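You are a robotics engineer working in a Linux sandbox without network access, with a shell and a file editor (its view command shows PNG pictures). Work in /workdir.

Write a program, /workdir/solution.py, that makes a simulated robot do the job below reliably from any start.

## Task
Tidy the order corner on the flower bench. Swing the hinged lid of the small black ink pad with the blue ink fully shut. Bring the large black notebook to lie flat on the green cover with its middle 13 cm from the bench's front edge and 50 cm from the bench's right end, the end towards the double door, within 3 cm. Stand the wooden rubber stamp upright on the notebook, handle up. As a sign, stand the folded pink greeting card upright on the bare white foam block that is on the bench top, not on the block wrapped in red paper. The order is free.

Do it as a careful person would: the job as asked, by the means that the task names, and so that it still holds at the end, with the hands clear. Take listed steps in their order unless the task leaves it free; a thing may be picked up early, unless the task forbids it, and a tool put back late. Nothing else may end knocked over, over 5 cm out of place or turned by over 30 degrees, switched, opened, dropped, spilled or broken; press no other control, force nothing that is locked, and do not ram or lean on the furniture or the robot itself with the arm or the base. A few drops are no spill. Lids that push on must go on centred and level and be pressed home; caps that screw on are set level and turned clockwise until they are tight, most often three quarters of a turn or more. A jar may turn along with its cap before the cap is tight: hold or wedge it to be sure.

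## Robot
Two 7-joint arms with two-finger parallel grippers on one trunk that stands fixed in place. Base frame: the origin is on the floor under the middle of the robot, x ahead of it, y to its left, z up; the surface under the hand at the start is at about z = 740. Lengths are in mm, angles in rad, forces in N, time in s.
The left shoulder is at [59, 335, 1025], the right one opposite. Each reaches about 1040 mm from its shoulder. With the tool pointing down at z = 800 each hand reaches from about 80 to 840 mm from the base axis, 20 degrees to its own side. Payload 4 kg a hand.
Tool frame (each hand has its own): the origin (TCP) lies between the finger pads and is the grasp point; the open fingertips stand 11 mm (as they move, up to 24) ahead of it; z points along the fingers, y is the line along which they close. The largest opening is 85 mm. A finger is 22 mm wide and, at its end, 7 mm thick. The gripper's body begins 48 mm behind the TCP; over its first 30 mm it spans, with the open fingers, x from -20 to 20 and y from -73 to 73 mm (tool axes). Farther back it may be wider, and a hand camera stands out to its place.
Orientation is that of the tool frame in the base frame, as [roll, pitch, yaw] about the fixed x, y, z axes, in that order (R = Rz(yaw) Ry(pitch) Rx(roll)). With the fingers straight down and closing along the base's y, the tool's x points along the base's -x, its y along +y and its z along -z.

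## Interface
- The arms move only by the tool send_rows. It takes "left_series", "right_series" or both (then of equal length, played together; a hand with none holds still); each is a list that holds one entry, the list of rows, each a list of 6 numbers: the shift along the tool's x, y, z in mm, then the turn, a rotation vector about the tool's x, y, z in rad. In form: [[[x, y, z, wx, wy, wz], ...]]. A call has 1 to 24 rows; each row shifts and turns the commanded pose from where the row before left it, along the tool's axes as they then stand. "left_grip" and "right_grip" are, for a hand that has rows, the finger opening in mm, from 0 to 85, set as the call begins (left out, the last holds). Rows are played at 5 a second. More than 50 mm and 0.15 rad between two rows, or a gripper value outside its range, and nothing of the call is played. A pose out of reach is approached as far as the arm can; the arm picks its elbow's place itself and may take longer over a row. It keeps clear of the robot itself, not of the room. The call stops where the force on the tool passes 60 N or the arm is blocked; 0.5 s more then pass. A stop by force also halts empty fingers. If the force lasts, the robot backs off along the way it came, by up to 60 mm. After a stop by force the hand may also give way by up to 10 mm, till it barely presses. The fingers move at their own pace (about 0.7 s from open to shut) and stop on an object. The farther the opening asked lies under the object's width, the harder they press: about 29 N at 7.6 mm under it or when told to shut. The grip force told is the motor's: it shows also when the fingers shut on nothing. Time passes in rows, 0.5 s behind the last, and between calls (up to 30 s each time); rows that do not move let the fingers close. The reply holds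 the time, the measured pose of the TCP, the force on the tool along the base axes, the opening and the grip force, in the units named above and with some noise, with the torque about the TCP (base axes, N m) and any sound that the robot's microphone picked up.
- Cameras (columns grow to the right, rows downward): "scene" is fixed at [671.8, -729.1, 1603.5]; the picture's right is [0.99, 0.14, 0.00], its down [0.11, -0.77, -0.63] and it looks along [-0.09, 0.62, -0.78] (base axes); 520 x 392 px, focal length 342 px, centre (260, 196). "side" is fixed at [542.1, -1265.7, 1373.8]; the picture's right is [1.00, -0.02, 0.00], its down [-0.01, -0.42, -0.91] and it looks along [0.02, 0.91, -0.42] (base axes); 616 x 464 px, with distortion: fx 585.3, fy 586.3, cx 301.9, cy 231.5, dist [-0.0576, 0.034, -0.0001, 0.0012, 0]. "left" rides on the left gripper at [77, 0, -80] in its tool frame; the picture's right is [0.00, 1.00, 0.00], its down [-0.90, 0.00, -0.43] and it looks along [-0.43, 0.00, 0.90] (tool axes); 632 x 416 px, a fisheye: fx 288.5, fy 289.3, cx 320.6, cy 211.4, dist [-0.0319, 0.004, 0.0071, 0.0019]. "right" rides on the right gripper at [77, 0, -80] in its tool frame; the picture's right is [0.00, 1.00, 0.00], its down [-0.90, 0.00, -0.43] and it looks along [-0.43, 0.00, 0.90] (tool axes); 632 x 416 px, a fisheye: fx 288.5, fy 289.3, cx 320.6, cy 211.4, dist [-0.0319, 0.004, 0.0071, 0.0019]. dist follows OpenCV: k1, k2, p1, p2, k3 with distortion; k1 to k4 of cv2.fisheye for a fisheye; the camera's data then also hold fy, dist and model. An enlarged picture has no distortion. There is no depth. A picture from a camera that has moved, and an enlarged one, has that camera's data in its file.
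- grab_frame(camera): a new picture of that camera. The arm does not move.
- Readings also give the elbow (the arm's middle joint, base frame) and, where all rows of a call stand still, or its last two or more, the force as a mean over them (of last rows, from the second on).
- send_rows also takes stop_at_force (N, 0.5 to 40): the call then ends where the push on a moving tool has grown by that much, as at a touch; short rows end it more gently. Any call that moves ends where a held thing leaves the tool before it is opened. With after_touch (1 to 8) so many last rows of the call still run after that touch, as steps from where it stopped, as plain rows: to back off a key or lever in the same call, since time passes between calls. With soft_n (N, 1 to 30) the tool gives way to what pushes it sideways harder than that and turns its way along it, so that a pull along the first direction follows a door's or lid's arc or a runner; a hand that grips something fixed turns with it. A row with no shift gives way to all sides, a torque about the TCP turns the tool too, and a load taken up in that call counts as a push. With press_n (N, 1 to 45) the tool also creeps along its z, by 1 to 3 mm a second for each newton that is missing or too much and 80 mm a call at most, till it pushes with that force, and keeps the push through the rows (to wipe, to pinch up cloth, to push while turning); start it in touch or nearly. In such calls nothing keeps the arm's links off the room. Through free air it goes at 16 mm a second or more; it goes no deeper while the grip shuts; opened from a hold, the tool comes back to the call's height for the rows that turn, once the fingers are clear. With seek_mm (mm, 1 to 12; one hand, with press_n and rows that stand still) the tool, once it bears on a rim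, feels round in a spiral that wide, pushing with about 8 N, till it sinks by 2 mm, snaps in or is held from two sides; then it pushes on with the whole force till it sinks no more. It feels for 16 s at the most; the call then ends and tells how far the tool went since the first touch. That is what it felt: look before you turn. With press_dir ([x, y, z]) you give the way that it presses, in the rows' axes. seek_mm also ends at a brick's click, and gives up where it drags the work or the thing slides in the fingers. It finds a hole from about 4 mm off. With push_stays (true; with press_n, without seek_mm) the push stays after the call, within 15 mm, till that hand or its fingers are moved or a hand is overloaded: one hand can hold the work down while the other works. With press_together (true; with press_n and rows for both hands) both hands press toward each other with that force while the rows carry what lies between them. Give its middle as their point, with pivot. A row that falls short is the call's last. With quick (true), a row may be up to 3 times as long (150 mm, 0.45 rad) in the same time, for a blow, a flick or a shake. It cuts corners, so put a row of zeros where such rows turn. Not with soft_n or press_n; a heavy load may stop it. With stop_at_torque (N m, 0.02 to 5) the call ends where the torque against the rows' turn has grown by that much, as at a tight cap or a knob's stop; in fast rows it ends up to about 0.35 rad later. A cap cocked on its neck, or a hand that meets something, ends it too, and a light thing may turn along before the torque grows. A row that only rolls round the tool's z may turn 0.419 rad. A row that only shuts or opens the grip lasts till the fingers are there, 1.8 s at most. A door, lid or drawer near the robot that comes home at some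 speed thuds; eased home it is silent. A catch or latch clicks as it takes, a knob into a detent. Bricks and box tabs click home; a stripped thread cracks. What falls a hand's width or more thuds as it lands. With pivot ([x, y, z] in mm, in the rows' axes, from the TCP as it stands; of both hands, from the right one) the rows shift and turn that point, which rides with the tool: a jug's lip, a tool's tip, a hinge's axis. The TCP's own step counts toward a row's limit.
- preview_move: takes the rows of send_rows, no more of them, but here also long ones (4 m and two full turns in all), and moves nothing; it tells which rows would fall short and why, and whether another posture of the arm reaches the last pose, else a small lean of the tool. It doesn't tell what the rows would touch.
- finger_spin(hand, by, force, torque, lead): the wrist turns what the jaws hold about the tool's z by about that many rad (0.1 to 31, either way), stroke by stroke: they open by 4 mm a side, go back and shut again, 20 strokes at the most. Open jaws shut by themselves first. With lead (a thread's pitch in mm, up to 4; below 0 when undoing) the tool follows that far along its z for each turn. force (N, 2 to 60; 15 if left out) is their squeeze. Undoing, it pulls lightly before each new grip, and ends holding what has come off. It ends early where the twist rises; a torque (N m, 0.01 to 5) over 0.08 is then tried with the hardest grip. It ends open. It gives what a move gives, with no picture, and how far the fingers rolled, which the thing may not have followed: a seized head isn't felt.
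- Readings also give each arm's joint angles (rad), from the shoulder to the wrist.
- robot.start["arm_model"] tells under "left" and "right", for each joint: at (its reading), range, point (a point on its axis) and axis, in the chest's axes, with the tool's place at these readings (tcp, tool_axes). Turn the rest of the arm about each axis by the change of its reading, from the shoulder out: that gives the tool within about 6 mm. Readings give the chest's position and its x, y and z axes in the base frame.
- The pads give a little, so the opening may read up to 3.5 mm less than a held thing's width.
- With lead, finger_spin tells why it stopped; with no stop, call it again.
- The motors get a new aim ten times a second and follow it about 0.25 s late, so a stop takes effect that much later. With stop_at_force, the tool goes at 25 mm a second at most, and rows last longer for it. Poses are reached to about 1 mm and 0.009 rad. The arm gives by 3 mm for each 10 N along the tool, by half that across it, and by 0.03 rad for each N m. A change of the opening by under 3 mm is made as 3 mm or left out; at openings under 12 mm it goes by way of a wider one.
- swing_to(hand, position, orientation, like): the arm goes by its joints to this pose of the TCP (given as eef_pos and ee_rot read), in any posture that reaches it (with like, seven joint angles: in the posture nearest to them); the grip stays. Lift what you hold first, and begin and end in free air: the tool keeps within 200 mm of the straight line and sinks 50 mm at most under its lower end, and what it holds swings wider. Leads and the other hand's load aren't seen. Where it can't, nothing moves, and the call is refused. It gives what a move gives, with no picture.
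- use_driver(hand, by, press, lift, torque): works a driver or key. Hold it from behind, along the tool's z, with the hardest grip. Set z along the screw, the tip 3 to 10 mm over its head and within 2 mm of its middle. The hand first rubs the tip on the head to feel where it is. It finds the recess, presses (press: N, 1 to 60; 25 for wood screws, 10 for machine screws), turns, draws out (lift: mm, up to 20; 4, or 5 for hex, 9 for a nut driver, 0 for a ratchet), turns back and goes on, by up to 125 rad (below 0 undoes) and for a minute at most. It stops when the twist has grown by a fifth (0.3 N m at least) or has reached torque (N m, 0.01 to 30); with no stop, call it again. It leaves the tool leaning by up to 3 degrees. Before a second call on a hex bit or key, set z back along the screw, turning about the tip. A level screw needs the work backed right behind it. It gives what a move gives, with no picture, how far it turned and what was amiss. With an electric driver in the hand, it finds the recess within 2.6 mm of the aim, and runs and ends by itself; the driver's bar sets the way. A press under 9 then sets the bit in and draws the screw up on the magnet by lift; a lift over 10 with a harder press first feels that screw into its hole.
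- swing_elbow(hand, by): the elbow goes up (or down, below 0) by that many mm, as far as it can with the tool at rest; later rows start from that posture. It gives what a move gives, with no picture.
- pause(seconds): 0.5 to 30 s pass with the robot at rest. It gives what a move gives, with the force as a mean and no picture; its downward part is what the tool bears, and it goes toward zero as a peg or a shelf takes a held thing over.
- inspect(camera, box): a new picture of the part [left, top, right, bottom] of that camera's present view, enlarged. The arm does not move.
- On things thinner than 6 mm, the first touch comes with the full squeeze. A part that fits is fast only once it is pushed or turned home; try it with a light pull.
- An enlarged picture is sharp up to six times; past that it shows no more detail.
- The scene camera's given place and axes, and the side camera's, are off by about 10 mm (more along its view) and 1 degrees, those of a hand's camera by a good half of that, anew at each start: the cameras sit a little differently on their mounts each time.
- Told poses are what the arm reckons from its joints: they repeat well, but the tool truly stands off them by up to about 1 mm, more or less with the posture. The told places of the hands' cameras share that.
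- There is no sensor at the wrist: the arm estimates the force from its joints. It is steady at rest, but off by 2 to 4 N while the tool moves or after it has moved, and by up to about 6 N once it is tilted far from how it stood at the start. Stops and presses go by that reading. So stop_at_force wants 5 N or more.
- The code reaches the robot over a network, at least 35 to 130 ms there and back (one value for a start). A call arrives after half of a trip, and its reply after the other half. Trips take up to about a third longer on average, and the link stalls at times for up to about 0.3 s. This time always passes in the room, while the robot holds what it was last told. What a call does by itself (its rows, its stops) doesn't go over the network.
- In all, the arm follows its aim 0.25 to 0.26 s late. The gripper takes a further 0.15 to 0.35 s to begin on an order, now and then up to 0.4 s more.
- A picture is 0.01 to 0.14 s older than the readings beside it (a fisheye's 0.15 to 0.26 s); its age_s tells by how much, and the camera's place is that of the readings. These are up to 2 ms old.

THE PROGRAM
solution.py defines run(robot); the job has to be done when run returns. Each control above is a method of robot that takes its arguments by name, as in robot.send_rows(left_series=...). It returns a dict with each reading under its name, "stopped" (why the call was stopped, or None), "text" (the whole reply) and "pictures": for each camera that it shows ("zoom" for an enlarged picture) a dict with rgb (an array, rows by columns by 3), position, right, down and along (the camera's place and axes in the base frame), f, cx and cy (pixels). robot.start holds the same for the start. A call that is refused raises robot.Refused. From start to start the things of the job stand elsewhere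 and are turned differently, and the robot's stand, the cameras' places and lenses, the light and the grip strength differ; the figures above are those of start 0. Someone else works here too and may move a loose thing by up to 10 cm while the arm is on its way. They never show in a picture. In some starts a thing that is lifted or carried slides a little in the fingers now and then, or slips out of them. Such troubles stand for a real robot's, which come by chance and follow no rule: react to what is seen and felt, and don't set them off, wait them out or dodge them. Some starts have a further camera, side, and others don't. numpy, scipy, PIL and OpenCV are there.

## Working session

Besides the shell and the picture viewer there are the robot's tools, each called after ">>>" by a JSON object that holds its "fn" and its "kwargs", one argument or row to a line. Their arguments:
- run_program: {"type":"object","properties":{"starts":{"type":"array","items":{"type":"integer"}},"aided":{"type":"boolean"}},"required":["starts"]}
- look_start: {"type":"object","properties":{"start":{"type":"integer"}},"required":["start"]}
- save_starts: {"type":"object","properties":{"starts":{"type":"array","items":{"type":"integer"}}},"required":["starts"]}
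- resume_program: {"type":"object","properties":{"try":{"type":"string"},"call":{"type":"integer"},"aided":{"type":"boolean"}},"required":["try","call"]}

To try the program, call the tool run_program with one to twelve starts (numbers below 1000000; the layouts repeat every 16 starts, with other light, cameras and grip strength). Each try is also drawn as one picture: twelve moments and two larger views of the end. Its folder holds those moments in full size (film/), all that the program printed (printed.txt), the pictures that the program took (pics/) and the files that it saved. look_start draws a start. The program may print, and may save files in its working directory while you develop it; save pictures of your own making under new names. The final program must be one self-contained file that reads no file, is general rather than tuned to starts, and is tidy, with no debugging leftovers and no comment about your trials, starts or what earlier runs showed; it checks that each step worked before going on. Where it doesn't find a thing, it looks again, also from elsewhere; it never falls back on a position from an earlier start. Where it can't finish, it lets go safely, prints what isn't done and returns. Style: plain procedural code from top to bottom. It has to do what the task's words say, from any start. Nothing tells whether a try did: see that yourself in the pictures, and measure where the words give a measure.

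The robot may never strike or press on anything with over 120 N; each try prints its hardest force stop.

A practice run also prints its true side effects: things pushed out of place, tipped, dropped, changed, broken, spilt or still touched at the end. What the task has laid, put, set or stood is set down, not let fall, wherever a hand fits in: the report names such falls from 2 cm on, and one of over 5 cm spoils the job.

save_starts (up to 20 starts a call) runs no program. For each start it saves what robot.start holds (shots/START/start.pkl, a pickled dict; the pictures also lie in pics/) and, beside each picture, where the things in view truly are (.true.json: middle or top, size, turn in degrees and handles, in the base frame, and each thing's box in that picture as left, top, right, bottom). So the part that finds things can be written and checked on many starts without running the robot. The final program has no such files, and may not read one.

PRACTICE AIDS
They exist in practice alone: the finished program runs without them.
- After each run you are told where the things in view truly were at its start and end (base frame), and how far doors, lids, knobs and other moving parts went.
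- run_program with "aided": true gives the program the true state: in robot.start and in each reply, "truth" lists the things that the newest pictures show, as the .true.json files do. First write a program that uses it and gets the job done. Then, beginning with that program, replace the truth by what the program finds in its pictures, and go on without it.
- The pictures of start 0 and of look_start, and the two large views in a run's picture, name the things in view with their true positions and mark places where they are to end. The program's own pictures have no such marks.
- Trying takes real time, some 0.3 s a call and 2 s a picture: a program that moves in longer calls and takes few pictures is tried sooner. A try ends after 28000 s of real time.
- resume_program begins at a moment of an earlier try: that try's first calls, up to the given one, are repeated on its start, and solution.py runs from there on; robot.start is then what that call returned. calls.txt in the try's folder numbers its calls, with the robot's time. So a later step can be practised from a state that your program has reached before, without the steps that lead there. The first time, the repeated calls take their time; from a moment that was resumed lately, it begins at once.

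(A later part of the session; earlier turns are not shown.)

>>> {"fn": "run_program", "kwargs": {
  "starts": [256,257,258,259,260,261,262,263,264,265,266,267]
}}

```text
start 256: the program ran to its end; ended at 467 s after 277 calls; force stops 0; side effects: none; picture: runs/032_start256/film.png
truly, at the start (base frame, mm): ink pad lid middle [636.0, -260.0, 788.0], turned to 110.2 degrees (shut 0.0, open 150.0); notebook middle [485.0, 197.0, 746.0], turned -60.0 degrees; green bench cover top [512.0, -74.0, 740.0], turned -90.0 degrees; rubber stamp middle [636.0, -507.0, 779.0], turned -19.0 degrees; greeting card middle [633.0, 514.0, 814.0], turned 17.0 degrees; foam block middle [859.0, 276.0, 763.0], turned -54.0 degrees; ink pad middle [580.0, -260.0, 747.0], turned 0.0 degrees; tool drawer middle [575.0, -198.0, 617.0], slid to 0.0 (shut 0.0, open 300.0); black paper offcut middle [807.0, -197.0, 744.0], its own corners [[733.0, -140.0, 756.0], [750.0, -255.0, 751.0], [875.0, -279.0, 741.0], [869.0, -115.0, 740.0]], 100% lying open; gold wrapping sheet middle [787.0, -373.0, 747.0], its own corners [[699.0, -301.0, 750.0], [715.0, -462.0, 740.0], [874.0, -448.0, 740.0], [860.0, -284.0, 740.0]], 100% lying open; short maroon offcut middle [836.0, -209.0, 742.0], its own corners [[795.0, -181.0, 742.0], [780.0, -256.0, 748.0], [891.0, -284.0, 741.0], [878.0, -115.0, 740.0]], 100% lying open
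truly, at the end (base frame, mm): ink pad lid middle [579.0, -260.0, 760.0], turned to -0.0 degrees (shut 0.0, open 150.0); notebook middle [511.0, -25.0, 746.0], turned -48.0 degrees; green bench cover top [512.0, -74.0, 740.0], turned -90.0 degrees; rubber stamp middle [514.0, -27.0, 792.0], turned -8.0 degrees; greeting card middle [853.0, 266.0, 860.0], turned 155.0 degrees; foam block middle [859.0, 276.0, 763.0], turned -54.0 degrees; ink pad middle [579.0, -260.0, 747.0], turned 0.0 degrees; strip of tape middle [396.0, 606.0, 740.0], its own corners [[366.0, 609.0, 740.0], [367.0, 597.0, 740.0], [427.0, 603.0, 740.0], [425.0, 615.0, 740.0]], 100% lying open
truly, parts that move: ink pad lid turns from 0 (shut) to 150 (open) degrees: 110.2 at the start, -0 to 110.2 on the way, -0 at the end; tool drawer slides from 0 (shut) to 300 (open) mm: 0 at the start, 0 to 0 on the way, 0 at the end; ribbon drawer slides from 0 (shut) to 300 (open) mm: 0 at the start, 0 to 0 on the way, 0 at the end
All done.

start 257: the program ran to its end; ended at 332 s after 207 calls; force stops 0; side effects: none; picture: runs/032_start257/film.png
truly, at the start (base frame, mm): ink pad lid middle [636.0, -260.0, 788.0], turned to 110.2 degrees (shut 0.0, open 150.0); notebook middle [515.0, 41.0, 746.0], turned -60.0 degrees; green bench cover top [512.0, -74.0, 740.0], turned -90.0 degrees; rubber stamp middle [416.0, -221.0, 779.0], turned -23.0 degrees; greeting card middle [458.0, 361.0, 814.0], turned -50.0 degrees; foam block middle [859.0, 276.0, 763.0], turned -54.0 degrees; ink pad middle [580.0, -260.0, 747.0], turned 0.0 degrees
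truly, at the end (base frame, mm): ink pad lid middle [579.0, -260.0, 760.0], turned to -0.0 degrees (shut 0.0, open 150.0); notebook middle [511.0, -26.0, 746.0], turned -55.0 degrees; green bench cover top [512.0, -74.0, 740.0], turned -90.0 degrees; rubber stamp middle [512.0, -27.0, 792.0], turned -18.0 degrees; greeting card middle [863.0, 265.0, 860.0], turned -160.0 degrees; foam block middle [859.0, 276.0, 763.0], turned -54.0 degrees; ink pad middle [580.0, -260.0, 747.0], turned 0.0 degrees; strip of tape middle [396.0, 606.0, 740.0], its own corners [[366.0, 609.0, 740.0], [367.0, 597.0, 740.0], [427.0, 603.0, 740.0], [425.0, 615.0, 740.0]], 100% lying open
truly, parts that move: ink pad lid turns from 0 (shut) to 150 (open) degrees: 110.2 at the start, -0 to 110.2 on the way, -0 at the end; tool drawer slides from 0 (shut) to 300 (open) mm: 0 at the start, 0 to 0 on the way, 0 at the end; ribbon drawer slides from 0 (shut) to 300 (open) mm: 0 at the start, 0 to 0 on the way, 0 at the end
All done.

start 258: the program ran to its end; ended at 333 s after 211 calls; force stops 0; side effects: none; picture: runs/032_start258/film.png
truly, at the start (base frame, mm): ink pad lid middle [586.0, -310.0, 788.0], turned to 110.2 degrees (shut 0.0, open 150.0); notebook middle [437.0, 53.0, 746.0], turned -60.0 degrees; green bench cover top [462.0, -124.0, 740.0], turned -90.0 degrees; rubber stamp middle [482.0, -516.0, 779.0], turned -144.0 degrees; greeting card middle [484.0, 317.0, 814.0], turned -163.0 degrees; foam block middle [809.0, 226.0, 763.0], turned -54.0 degrees; ink pad middle [530.0, -310.0, 747.0], turned 0.0 degrees; bright blossom spray middle [885.0, 119.0, 766.0], turned -90.0 degrees; black paper offcut middle [757.0, -247.0, 744.0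], its own corners [[683.0, -190.0, 756.0], [700.0, -305.0, 751.0], [825.0, -329.0, 741.0], [819.0, -165.0, 740.0]], 100% lying open; gold wrapping sheet middle [737.0, -423.0, 747.0], its own corners [[649.0, -351.0, 750.0], [665.0, -512.0, 740.0], [824.0, -498.0, 740.0], [810.0, -334.0, 740.0]], 100% lying open; tool drawer middle [525.0, -248.0, 617.0], slid to 0.0 (shut 0.0, open 300.0)
truly, at the end (base frame, mm): ink pad lid middle [529.0, -310.0, 760.0], turned to -0.0 degrees (shut 0.0, open 150.0); notebook middle [461.0, -77.0, 746.0], turned -64.0 degrees; green bench cover top [462.0, -124.0, 740.0], turned -90.0 degrees; rubber stamp middle [462.0, -78.0, 792.0], turned -133.0 degrees; greeting card middle [800.0, 217.0, 860.0], turned 146.0 degrees; foam block middle [809.0, 226.0, 763.0], turned -54.0 degrees; ink pad middle [530.0, -310.0, 747.0], turned 0.0 degrees
truly, parts that move: ink pad lid turns from 0 (shut) to 150 (open) degrees: 110.2 at the start, -0 to 110.2 on the way, -0 at the end; tool drawer slides from 0 (shut) to 300 (open) mm: 0 at the start, 0 to 0 on the way, 0 at the end; ribbon drawer slides from 0 (shut) to 300 (open) mm: 0 at the start, 0 to 0 on the way, 0 at the end
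All done.

start 259: the program ran to its end; ended at 365 s after 214 calls; force stops 0; side effects: none; picture: runs/032_start259/film.png
truly, at the start (base frame, mm): ink pad lid middle [686.0, -310.0, 788.0], turned to 110.2 degrees (shut 0.0, open 150.0); notebook middle [532.0, 20.0, 746.0], turned -60.0 degrees; green bench cover top [562.0, -124.0, 740.0], turned -90.0 degrees; rubber stamp middle [707.0, -517.0, 779.0], turned 144.0 degrees; greeting card middle [616.0, 432.0, 814.0], turned 148.0 degrees; foam block middle [909.0, 226.0, 763.0], turned -54.0 degrees; ink pad middle [630.0, -310.0, 747.0], turned 0.0 degrees; ribbon drawer middle [625.0, 295.0, 617.0], slid to 0.0 (shut 0.0, open 300.0)
truly, at the end (base frame, mm): ink pad lid middle [629.0, -310.0, 760.0], turned to -0.0 degrees (shut 0.0, open 150.0); notebook middle [563.0, -73.0, 746.0], turned -61.0 degrees; green bench cover top [562.0, -124.0, 740.0], turned -90.0 degrees; rubber stamp middle [564.0, -78.0, 792.0], turned 140.0 degrees; greeting card middle [902.0, 220.0, 860.0], turned 138.0 degrees; foam block middle [909.0, 226.0, 763.0], turned -54.0 degrees; ink pad middle [630.0, -310.0, 747.0], turned 0.0 degrees
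truly, parts that move: ink pad lid turns from 0 (shut) to 150 (open) degrees: 110.2 at the start, -0 to 110.2 on the way, -0 at the end; ribbon drawer slides from 0 (shut) to 300 (open) mm: 0 at the start, 0 to 0 on the way, 0 at the end; tool drawer slides from 0 (shut) to 300 (open) mm: 0 at the start, 0 to 0 on the way, 0 at the end
All done.

start 260: the program ran to its end; ended at 405 s after 233 calls; force stops 0; side effects: none; picture: runs/032_start260/film.png
truly, at the start (base frame, mm): ink pad lid middle [636.0, -260.0, 788.0], turned to 110.2 degrees (shut 0.0, open 150.0); notebook middle [477.0, 113.0, 746.0], turned -60.0 degrees; green bench cover top [512.0, -74.0, 740.0], turned -90.0 degrees; rubber stamp middle [606.0, -402.0, 779.0], turned 15.0 degrees; greeting card middle [441.0, 337.0, 814.0], turned -123.0 degrees; foam block middle [859.0, 276.0, 763.0], turned -54.0 degrees; ink pad middle [580.0, -260.0, 747.0], turned 0.0 degrees; tool drawer middle [575.0, -198.0, 617.0], slid to 0.0 (shut 0.0, open 300.0); gold wrapping sheet middle [787.0, -373.0, 747.0], its own corners [[699.0, -301.0, 750.0], [715.0, -462.0, 740.0], [874.0, -448.0, 740.0], [860.0, -284.0, 740.0]], 100% lying open; black paper offcut middle [807.0, -197.0, 744.0], its own corners [[733.0, -140.0, 756.0], [750.0, -255.0, 751.0], [875.0, -279.0, 741.0], [869.0, -115.0, 740.0]], 100% lying open
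truly, at the end (base frame, mm): ink pad lid middle [579.0, -260.0, 760.0], turned to -0.0 degrees (shut 0.0, open 150.0); notebook middle [515.0, -30.0, 746.0], turned -55.0 degrees; green bench cover top [512.0, -74.0, 740.0], turned -90.0 degrees; rubber stamp middle [517.0, -29.0, 792.0], turned 21.0 degrees; greeting card middle [852.0, 267.0, 860.0], turned 147.0 degrees; foam block middle [859.0, 276.0, 763.0], turned -54.0 degrees; ink pad middle [580.0, -260.0, 747.0], turned 0.0 degrees
truly, parts that move: ink pad lid turns from 0 (shut) to 150 (open) degrees: 110.2 at the start, -0 to 110.2 on the way, -0 at the end; tool drawer slides from 0 (shut) to 300 (open) mm: 0 at the start, 0 to 0 on the way, 0 at the end; ribbon drawer slides from 0 (shut) to 300 (open) mm: 0 at the start, 0 to 0 on the way, 0 at the end
lay_notebook: the notebook is not where it was
All done.

start 261: the program ran to its end; ended at 363 s after 207 calls; force stops 0; side effects: none; picture: runs/032_start261/film.png
truly, at the start (base frame, mm): ink pad lid middle [636.0, -210.0, 788.0], turned to 110.2 degrees (shut 0.0, open 150.0); notebook middle [505.0, 233.0, 746.0], turned -60.0 degrees; green bench cover top [512.0, -24.0, 740.0], turned -90.0 degrees; rubber stamp middle [434.0, -191.0, 779.0], turned 65.0 degrees; greeting card middle [516.0, 567.0, 814.0], turned -124.0 degrees; foam block middle [859.0, 326.0, 763.0], turned -54.0 degrees; ribbon drawer middle [575.0, 395.0, 617.0], slid to 0.0 (shut 0.0, open 300.0)
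truly, at the end (base frame, mm): ink pad lid middle [579.0, -210.0, 760.0], turned to -0.0 degrees (shut 0.0, open 150.0); notebook middle [510.0, 27.0, 746.0], turned -55.0 degrees; green bench cover top [512.0, -24.0, 740.0], turned -90.0 degrees; rubber stamp middle [511.0, 20.0, 792.0], turned 61.0 degrees; greeting card middle [858.0, 316.0, 860.0], turned 168.0 degrees; foam block middle [859.0, 326.0, 763.0], turned -53.0 degrees; ink pad middle [580.0, -210.0, 747.0], turned 0.0 degrees
truly, parts that move: ink pad lid turns from 0 (shut) to 150 (open) degrees: 110.2 at the start, -0 to 110.2 on the way, -0 at the end; ribbon drawer slides from 0 (shut) to 300 (open) mm: 0 at the start, 0 to 0 on the way, 0 at the end; tool drawer slides from 0 (shut) to 300 (open) mm: 0 at the start, 0 to 0 on the way, 0 at the end
All done.

start 262: the program ran to its end; ended at 358 s after 206 calls; force stops 0; side effects: none; picture: runs/032_start262/film.png
truly, at the start (base frame, mm): ink pad lid middle [636.0, -310.0, 788.0], turned to 110.2 degrees (shut 0.0, open 150.0); notebook middle [485.0, 79.0, 746.0], turned -60.0 degrees; green bench cover top [512.0, -124.0, 740.0], turned -90.0 degrees; rubber stamp middle [623.0, -458.0, 779.0], turned 151.0 degrees; greeting card middle [663.0, 450.0, 814.0], turned 110.0 degrees; foam block middle [859.0, 226.0, 763.0], turned -54.0 degrees; ink pad middle [580.0, -310.0, 747.0], turned 0.0 degrees; black paper offcut middle [807.0, -247.0, 744.0], its own corners [[733.0, -190.0, 756.0], [750.0, -305.0, 751.0], [875.0, -329.0, 741.0], [869.0, -165.0, 740.0]], 100% lying open; tool drawer middle [575.0, -248.0, 617.0], slid to 0.0 (shut 0.0, open 300.0)
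truly, at the end (base frame, mm): ink pad lid middle [579.0, -310.0, 760.0], turned to -0.0 degrees (shut 0.0, open 150.0); notebook middle [509.0, -80.0, 746.0], turned -60.0 degrees; green bench cover top [512.0, -124.0, 740.0], turned -90.0 degrees; rubber stamp middle [511.0, -81.0, 792.0], turned 169.0 degrees; greeting card middle [850.0, 223.0, 860.0], turned 121.0 degrees; foam block middle [859.0, 226.0, 763.0], turned -54.0 degrees; ink pad middle [580.0, -310.0, 747.0], turned 0.0 degrees
truly, parts that move: ink pad lid turns from 0 (shut) to 150 (open) degrees: 110.2 at the start, -0 to 110.2 on the way, -0 at the end; tool drawer slides from 0 (shut) to 300 (open) mm: 0 at the start, 0 to 0 on the way, 0 at the end; ribbon drawer slides from 0 (shut) to 300 (open) mm: 0 at the start, 0 to 0 on the way, 0 at the end
All done.

start 263: the program ran to its end; ended at 359 s after 211 calls; force stops 0; side effects: none; picture: runs/032_start263/film.png
truly, at the start (base frame, mm): ink pad lid middle [586.0, -260.0, 788.0], turned to 110.2 degrees (shut 0.0, open 150.0); notebook middle [536.0, 139.0, 746.0], turned -60.0 degrees; green bench cover top [462.0, -74.0, 740.0], turned -90.0 degrees; rubber stamp middle [516.0, -481.0, 779.0], turned 51.0 degrees; greeting card middle [501.0, 558.0, 814.0], turned -60.0 degrees; foam block middle [809.0, 276.0, 763.0], turned -54.0 degrees; ink pad middle [530.0, -260.0, 747.0], turned 0.0 degrees; gold wrapping sheet middle [737.0, -373.0, 747.0], its own corners [[649.0, -301.0, 750.0], [665.0, -462.0, 740.0], [824.0, -448.0, 740.0], [810.0, -284.0, 740.0]], 100% lying open; black paper offcut middle [757.0, -197.0, 744.0], its own corners [[683.0, -140.0, 756.0], [700.0, -255.0, 751.0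], [825.0, -279.0, 741.0], [819.0, -115.0, 740.0]], 100% lying open; tool drawer middle [525.0, -198.0, 617.0], slid to 0.0 (shut 0.0, open 300.0); short maroon offcut middle [786.0, -209.0, 742.0], its own corners [[745.0, -181.0, 742.0], [730.0, -256.0, 748.0], [841.0, -284.0, 741.0], [828.0, -115.0, 740.0]], 100% lying open
truly, at the end (base frame, mm): ink pad lid middle [529.0, -260.0, 760.0], turned to -0.0 degrees (shut 0.0, open 150.0); notebook middle [462.0, -25.0, 746.0], turned -59.0 degrees; green bench cover top [462.0, -74.0, 740.0], turned -90.0 degrees; rubber stamp middle [465.0, -25.0, 792.0], turned 36.0 degrees; greeting card middle [817.0, 264.0, 860.0], turned -128.0 degrees; foam block middle [809.0, 276.0, 763.0], turned -54.0 degrees; ink pad middle [530.0, -260.0, 747.0], turned 0.0 degrees; strip of tape middle [346.0, 606.0, 740.0], its own corners [[316.0, 609.0, 740.0], [317.0, 597.0, 740.0], [377.0, 603.0, 740.0], [375.0, 615.0, 740.0]], 100% lying open
truly, parts that move: ink pad lid turns from 0 (shut) to 150 (open) degrees: 110.2 at the start, -0 to 110.2 on the way, -0 at the end; tool drawer slides from 0 (shut) to 300 (open) mm: 0 at the start, 0 to 0 on the way, 0 at the end; ribbon drawer slides from 0 (shut) to 300 (open) mm: 0 at the start, 0 to 0 on the way, 0 at the end
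All done.

start 264: the program ran to its end; ended at 347 s after 211 calls; force stops 0; side effects: none; picture: runs/032_start264/film.png
truly, at the start (base frame, mm): ink pad lid middle [636.0, -310.0, 788.0], turned to 110.2 degrees (shut 0.0, open 150.0); notebook middle [532.0, 135.0, 746.0], turned -60.0 degrees; green bench cover top [512.0, -124.0, 740.0], turned -90.0 degrees; rubber stamp middle [434.0, -259.0, 779.0], turned -112.0 degrees; greeting card middle [468.0, 384.0, 814.0], turned 103.0 degrees; foam block middle [859.0, 226.0, 763.0], turned -54.0 degrees; ink pad middle [580.0, -310.0, 747.0], turned 0.0 degrees; tool drawer middle [575.0, -248.0, 617.0], slid to 0.0 (shut 0.0, open 300.0)
truly, at the end (base frame, mm): ink pad lid middle [578.0, -310.0, 760.0], turned to -0.0 degrees (shut 0.0, open 150.0); notebook middle [512.0, -76.0, 746.0], turned -49.0 degrees; green bench cover top [512.0, -124.0, 740.0], turned -90.0 degrees; rubber stamp middle [515.0, -75.0, 792.0], turned -101.0 degrees; greeting card middle [848.0, 224.0, 860.0], turned 111.0 degrees; foam block middle [859.0, 226.0, 763.0], turned -54.0 degrees; ink pad middle [579.0, -310.0, 747.0], turned 0.0 degrees
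truly, parts that move: ink pad lid turns from 0 (shut) to 150 (open) degrees: 110.2 at the start, -0 to 110.2 on the way, -0 at the end; tool drawer slides from 0 (shut) to 300 (open) mm: 0 at the start, 0 to 0 on the way, 0 at the end; ribbon drawer slides from 0 (shut) to 300 (open) mm: 0 at the start, 0 to 0 on the way, 0 at the end
All done.

start 265: the program ran to its end; ended at 347 s after 209 calls; force stops 0; side effects: none; picture: runs/032_start265/film.png
truly, at the start (base frame, mm): ink pad lid middle [586.0, -260.0, 788.0], turned to 110.2 degrees (shut 0.0, open 150.0); notebook middle [519.0, 29.0, 746.0], turned -60.0 degrees; green bench cover top [462.0, -74.0, 740.0], turned -90.0 degrees; rubber stamp middle [380.0, -396.0, 779.0], turned -83.0 degrees; greeting card middle [497.0, 500.0, 814.0], turned 114.0 degrees; foam block middle [809.0, 276.0, 763.0], turned -54.0 degrees; ink pad middle [530.0, -260.0, 747.0], turned 0.0 degrees; black paper offcut middle [757.0, -197.0, 744.0], its own corners [[683.0, -140.0, 756.0], [700.0, -255.0, 751.0], [825.0, -279.0, 741.0], [819.0, -115.0, 740.0]], 100% lying open; gold wrapping sheet middle [737.0, -373.0, 747.0], its own corners [[649.0, -301.0, 750.0], [665.0, -462.0, 740.0], [824.0, -448.0, 740.0], [810.0, -284.0, 740.0]], 100% lying open; tool drawer middle [525.0, -198.0, 617.0], slid to 0.0 (shut 0.0, open 300.0); short maroon offcut middle [786.0, -209.0, 742.0], its own corners [[745.0, -181.0, 742.0], [730.0, -256.0, 748.0], [841.0, -284.0, 741.0], [828.0, -115.0, 740.0]], 100% lying open
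truly, at the end (base frame, mm): ink pad lid middle [529.0, -260.0, 760.0], turned to -0.0 degrees (shut 0.0, open 150.0); notebook middle [462.0, -31.0, 746.0], turned -62.0 degrees; green bench cover top [462.0, -74.0, 740.0], turned -90.0 degrees; rubber stamp middle [462.0, -38.0, 792.0], turned -75.0 degrees; greeting card middle [798.0, 271.0, 860.0], turned 123.0 degrees; foam block middle [810.0, 276.0, 763.0], turned -54.0 degrees; ink pad middle [530.0, -260.0, 747.0], turned 0.0 degrees; strip of tape middle [346.0, 606.0, 740.0], its own corners [[316.0, 609.0, 740.0], [317.0, 597.0, 740.0], [377.0, 603.0, 740.0], [375.0, 615.0, 740.0]], 100% lying open
truly, parts that move: ink pad lid turns from 0 (shut) to 150 (open) degrees: 110.2 at the start, -0 to 110.2 on the way, -0 at the end; tool drawer slides from 0 (shut) to 300 (open) mm: 0 at the start, 0 to 0 on the way, 0 at the end; ribbon drawer slides from 0 (shut) to 300 (open) mm: 0 at the start, 0 to 0 on the way, 0 at the end
All done.

start 266: the program ran to its end; ended at 376 s after 234 calls; force stops 0; side effects: none; picture: runs/032_start266/film.png
truly, at the start (base frame, mm): ink pad lid middle [636.0, -260.0, 788.0], turned to 110.2 degrees (shut 0.0, open 150.0); notebook middle [475.0, 61.0, 746.0], turned -60.0 degrees; green bench cover top [512.0, -74.0, 740.0], turned -90.0 degrees; rubber stamp middle [424.0, -213.0, 779.0], turned -156.0 degrees; greeting card middle [558.0, 470.0, 814.0], turned 115.0 degrees; foam block middle [859.0, 276.0, 763.0], turned -54.0 degrees; ink pad middle [580.0, -260.0, 747.0], turned 0.0 degrees; ribbon drawer middle [575.0, 345.0, 617.0], slid to 0.0 (shut 0.0, open 300.0)
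truly, at the end (base frame, mm): ink pad lid middle [579.0, -260.0, 760.0], turned to -0.0 degrees (shut 0.0, open 150.0); notebook middle [511.0, -29.0, 746.0], turned -62.0 degrees; green bench cover top [512.0, -74.0, 740.0], turned -90.0 degrees; rubber stamp middle [513.0, -32.0, 792.0], turned -140.0 degrees; greeting card middle [849.0, 270.0, 860.0], turned 124.0 degrees; foam block middle [859.0, 276.0, 763.0], turned -54.0 degrees; ink pad middle [580.0, -260.0, 747.0], turned 0.0 degrees
truly, parts that move: ink pad lid turns from 0 (shut) to 150 (open) degrees: 110.2 at the start, -0 to 110.2 on the way, -0 at the end; ribbon drawer slides from 0 (shut) to 300 (open) mm: 0 at the start, 0 to 0 on the way, 0 at the end; tool drawer slides from 0 (shut) to 300 (open) mm: 0 at the start, 0 to 0 on the way, 0 at the end
lay_notebook: the notebook is not where it was
All done.

start 267: the program ran to its end; ended at 342 s after 214 calls; force stops 0; side effects: none; picture: runs/032_start267/film.png
truly, at the start (base frame, mm): ink pad lid middle [636.0, -260.0, 788.0], turned to 110.2 degrees (shut 0.0, open 150.0); notebook middle [524.0, 85.0, 746.0], turned -60.0 degrees; green bench cover top [512.0, -74.0, 740.0], turned -90.0 degrees; rubber stamp middle [540.0, -472.0, 779.0], turned 22.0 degrees; greeting card middle [430.0, 353.0, 814.0], turned -103.0 degrees; foam block middle [859.0, 276.0, 763.0], turned -54.0 degrees; ink pad middle [580.0, -260.0, 747.0], turned 0.0 degrees; ribbon drawer middle [575.0, 345.0, 617.0], slid to 0.0 (shut 0.0, open 300.0)
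truly, at the end (base frame, mm): ink pad lid middle [579.0, -260.0, 760.0], turned to -0.0 degrees (shut 0.0, open 150.0); notebook middle [512.0, -29.0, 746.0], turned -57.0 degrees; green bench cover top [512.0, -74.0, 740.0], turned -90.0 degrees; rubber stamp middle [514.0, -31.0, 792.0], turned 30.0 degrees; greeting card middle [851.0, 268.0, 860.0], turned 146.0 degrees; foam block middle [860.0, 276.0, 763.0], turned -54.0 degrees; ink pad middle [579.0, -260.0, 747.0], turned 0.0 degrees
truly, parts that move: ink pad lid turns from 0 (shut) to 150 (open) degrees: 110.2 at the start, -0 to 110.2 on the way, -0 at the end; ribbon drawer slides from 0 (shut) to 300 (open) mm: 0 at the start, 0 to 0 on the way, 0 at the end; tool drawer slides from 0 (shut) to 300 (open) mm: 0 at the start, 0 to 0 on the way, 0 at the end
All done.
```

```bash
cd /workdir && md5sum solution.py && cat chk.py | head -40; ls runs/032_start256; OMP_NUM_THREADS=1 python3 chk.py 032
```

```text
2608388ea4354fe827ad35e7b8474500  solution.py
# compact check of a run's traces
import sys,re,glob
for d in sorted(glob.glob('runs/%s_*'%sys.argv[1]),key=lambda s:int(s.split('start')[1])):
    T=open(d+'/trace.txt').read(); o={}
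    for m in re.finditer(r'still_there (\w+) \[.*?\] True \[(.*?)\]',T): o.setdefault(m[1],[]).append(max(eval('['+m[2]+']')))
    print(d[5:],{k[:4]:min(v) for k,v in o.items()},'cal',T.count('calibrate'),'det',min(map(float,re.findall(r'rests1 (\S+)',T))))
calls.txt
film
film.png
pics
printed.txt
solution.pyTraceback (most recent call last):
  File "/workdir/chk.py", line 4, in <module>
    T=open(d+'/trace.txt').read(); o={}
      ~~~~^^^^^^^^^^^^^^^^
FileNotFoundError: [Errno 2] No such file or directory: 'runs/032_start256/trace.txt'
```

View /workdir/runs/032_start256/film.png

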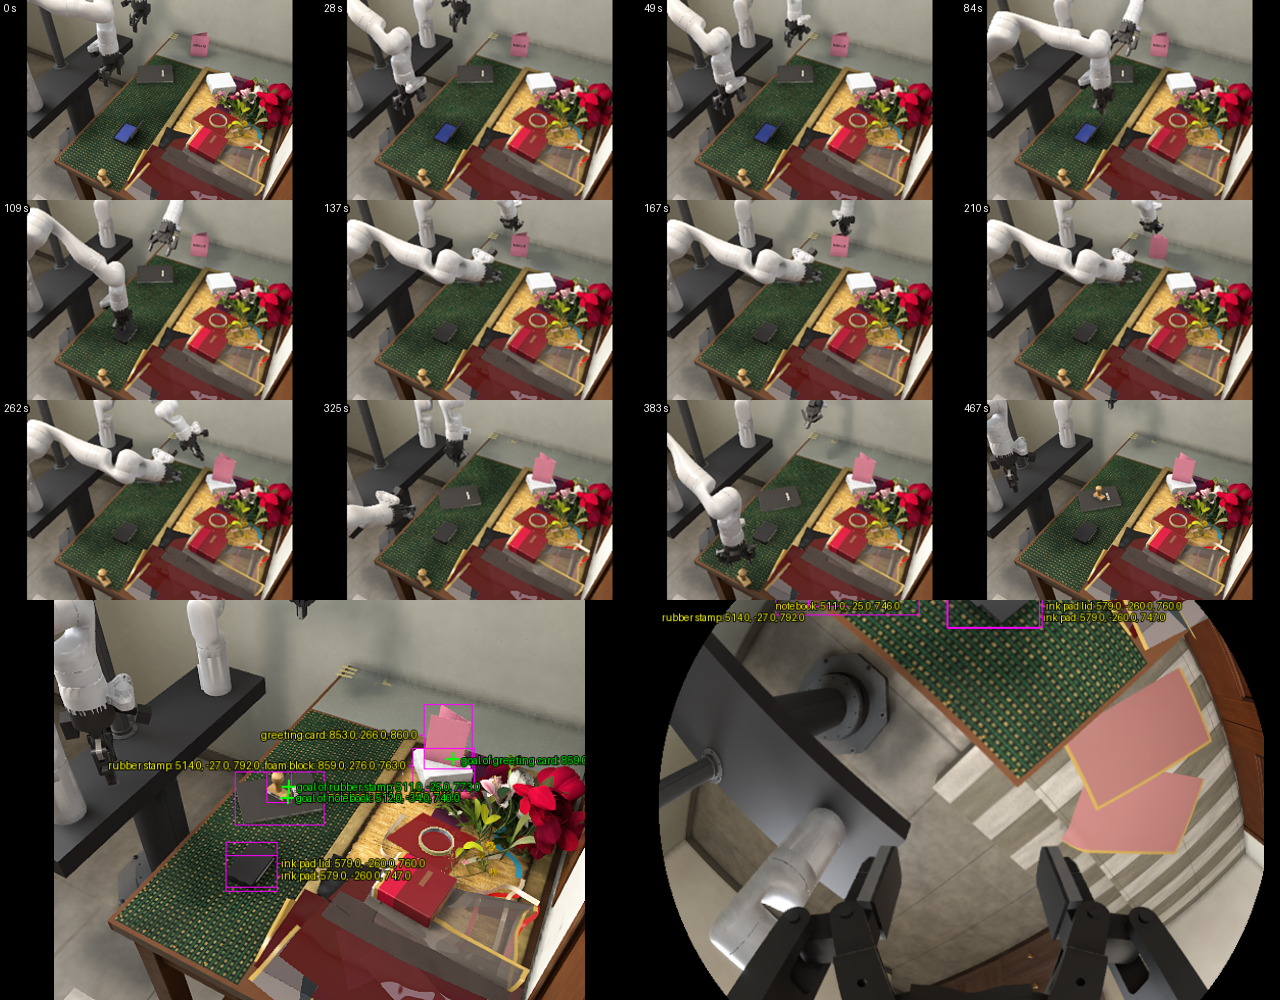

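```bash
cd /workdir && ls runs/032_start256/film | tr '\n' ' '; echo; for s in $(seq 256 267); do cmp -s solution.py runs/032_start$s/solution.py && echo -n "same "; done; echo
cat > t_end.py <<'E'
import numpy as np, glob, cv2
# start: cover, notebook, stamp, card, foam (true end positions as reported)
R={256:((512,-74),(511,-25,746),(514,-27,792),(853,266,860),(859,276)),
257:((512,-74),(511,-26,746),(512,-27,792),(863,265,860),(859,276)),
258:((462,-124),(461,-77,746),(462,-78,792),(800,217,860),(809,226)),
259:((562,-124),(563,-73,746),(564,-78,792),(902,220,860),(909,226)),
260:((512,-74),(515,-30,746),(517,-29,792),(852,267,860),(859,276)),
261:((512,-24),(510,27,746),(511,20,792),(858,316,860),(859,326)),
262:((512,-124),(509,-80,746),(511,-81,792),(850,223,860),(859,226)),
263:((462,-74),(462,-25,746),(465,-25,792),(817,264,860),(809,276)),
264:((512,-124),(512,-76,746),(515,-75,792),(848,224,860),(859,226)),
265:((462,-74),(462,-31,746),(462,-38,792),(798,271,860),(810,276)),
266:((512,-74),(511,-29,746),(513,-32,792),(849,270,860),(859,276)),
267:((512,-74),(512,-29,746),(514,-31,792),(851,268,860),(860,276))}
ims=[]
for s,(c,n,st,cd,f) in R.items():
    d=lambda a,b: np.hypot(a[0]-b[0],a[1]-b[1])
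    print(s,'notebook off goal %.0f'%d(n,(c[0],c[1]+40)),'stamp off notebook middle %.0f z %d'%(d(st,n),st[2]),'card off foam middle %.0f z %d'%(d(cd,f),cd[2]))
    im=cv2.imread(f'runs/032_start{s}/film.png')[600:1000,40:600].copy(); cv2.putText(im,str(s),(20,390),0,0.8,(255,255,255),2); ims.append(im)
cv2.imwrite('v/ends032.png',np.vstack([np.hstack(ims[i:i+3]) for i in range(0,12,3)]))
E
python3 t_end.py; grep -h . runs/032_start2*/printed.txt | sort | uniq -c
```

```text
00_0s.png 01_28s.png 02_49s.png 03_84s.png 04_109s.png 05_137s.png 06_167s.png 07_210s.png 08_262s.png 09_325s.png 10_383s.png 11_467s.png 
same same same same same same same same same same same same 
256 notebook off goal 9 stamp off notebook middle 4 z 792 card off foam middle 12 z 860
257 notebook off goal 8 stamp off notebook middle 1 z 792 card off foam middle 12 z 860
258 notebook off goal 7 stamp off notebook middle 1 z 792 card off foam middle 13 z 860
259 notebook off goal 11 stamp off notebook middle 5 z 792 card off foam middle 9 z 860
260 notebook off goal 5 stamp off notebook middle 2 z 792 card off foam middle 11 z 860
261 notebook off goal 11 stamp off notebook middle 7 z 792 card off foam middle 10 z 860
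262 notebook off goal 5 stamp off notebook middle 2 z 792 card off foam middle 9 z 860
263 notebook off goal 9 stamp off notebook middle 3 z 792 card off foam middle 14 z 860
264 notebook off goal 8 stamp off notebook middle 3 z 792 card off foam middle 11 z 860
265 notebook off goal 3 stamp off notebook middle 7 z 792 card off foam middle 13 z 860
266 notebook off goal 5 stamp off notebook middle 4 z 792 card off foam middle 12 z 860
267 notebook off goal 5 stamp off notebook middle 3 z 792 card off foam middle 12 z 860
     12 All done.
      2 lay_notebook: the notebook is not where it was
```

View /workdir/v/ends032.png

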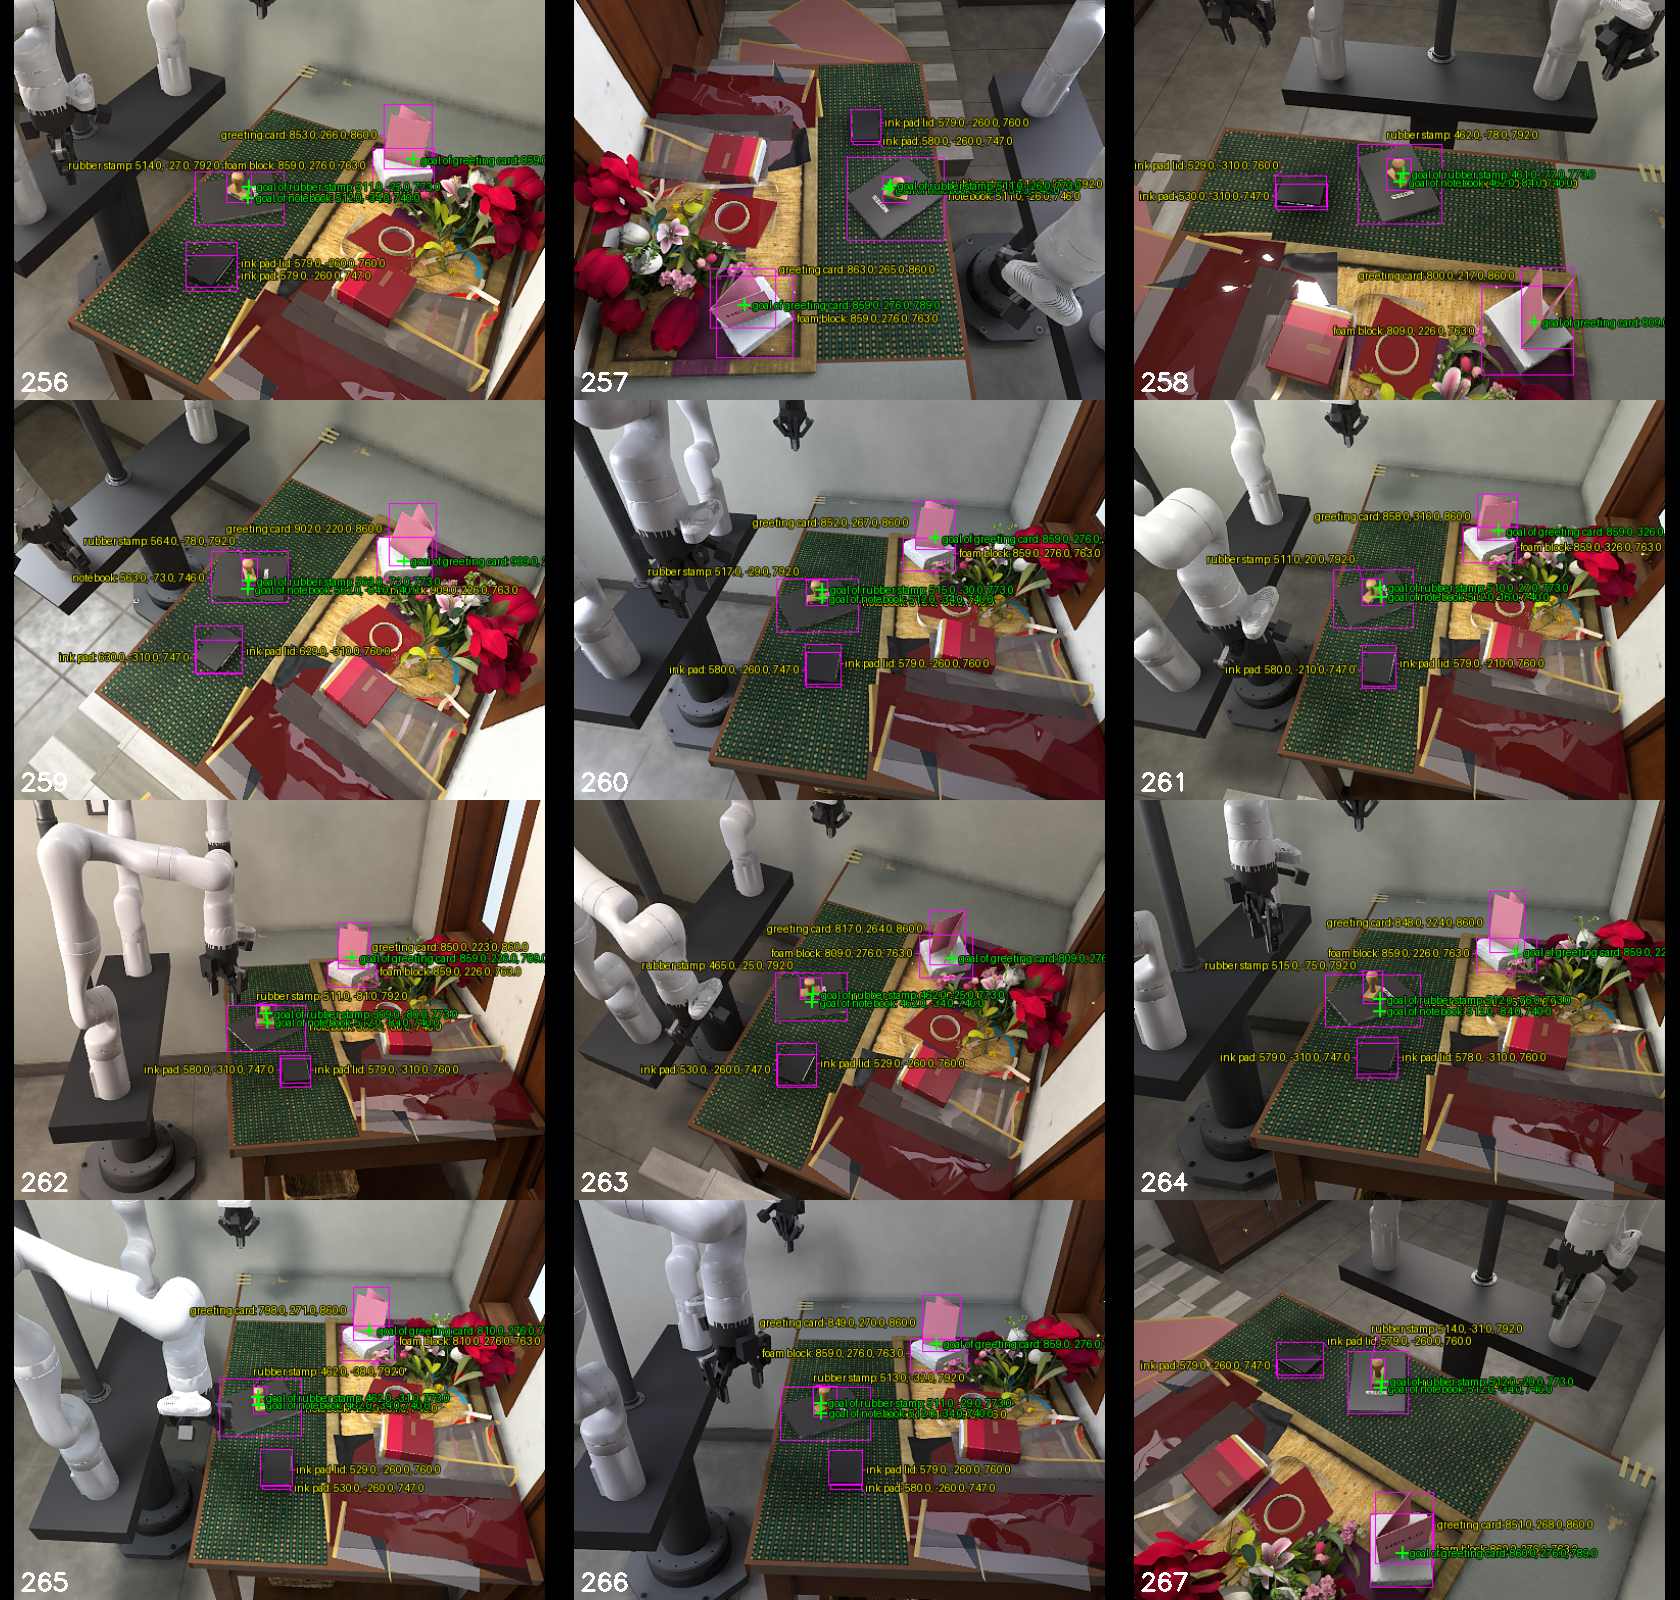

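```bash
cd /workdir && head -5 runs/032_start256/calls.txt | cut -c1-200; for s in $(seq 256 267); do echo -n "$s: "; grep -c -i "grip" runs/032_start$s/calls.txt; done; grep -n -i "grip" runs/032_start256/calls.txt | cut -c1-200; echo; grep -h -i -E "stop|thud|left the" runs/032_start256/calls.txt | cut -c1-200 | head -20
```

```text
1 0.1 s grab_frame
2 0.2 s grab_frame
3 2.7 s swing_to
4 3.8 s pause
5 4.0 s grab_frame
256: 0
257: 0
258: 0
259: 0
260: 0
261: 0
262: 0
263: 0
264: 0
265: 0
266: 0
267: 0
```

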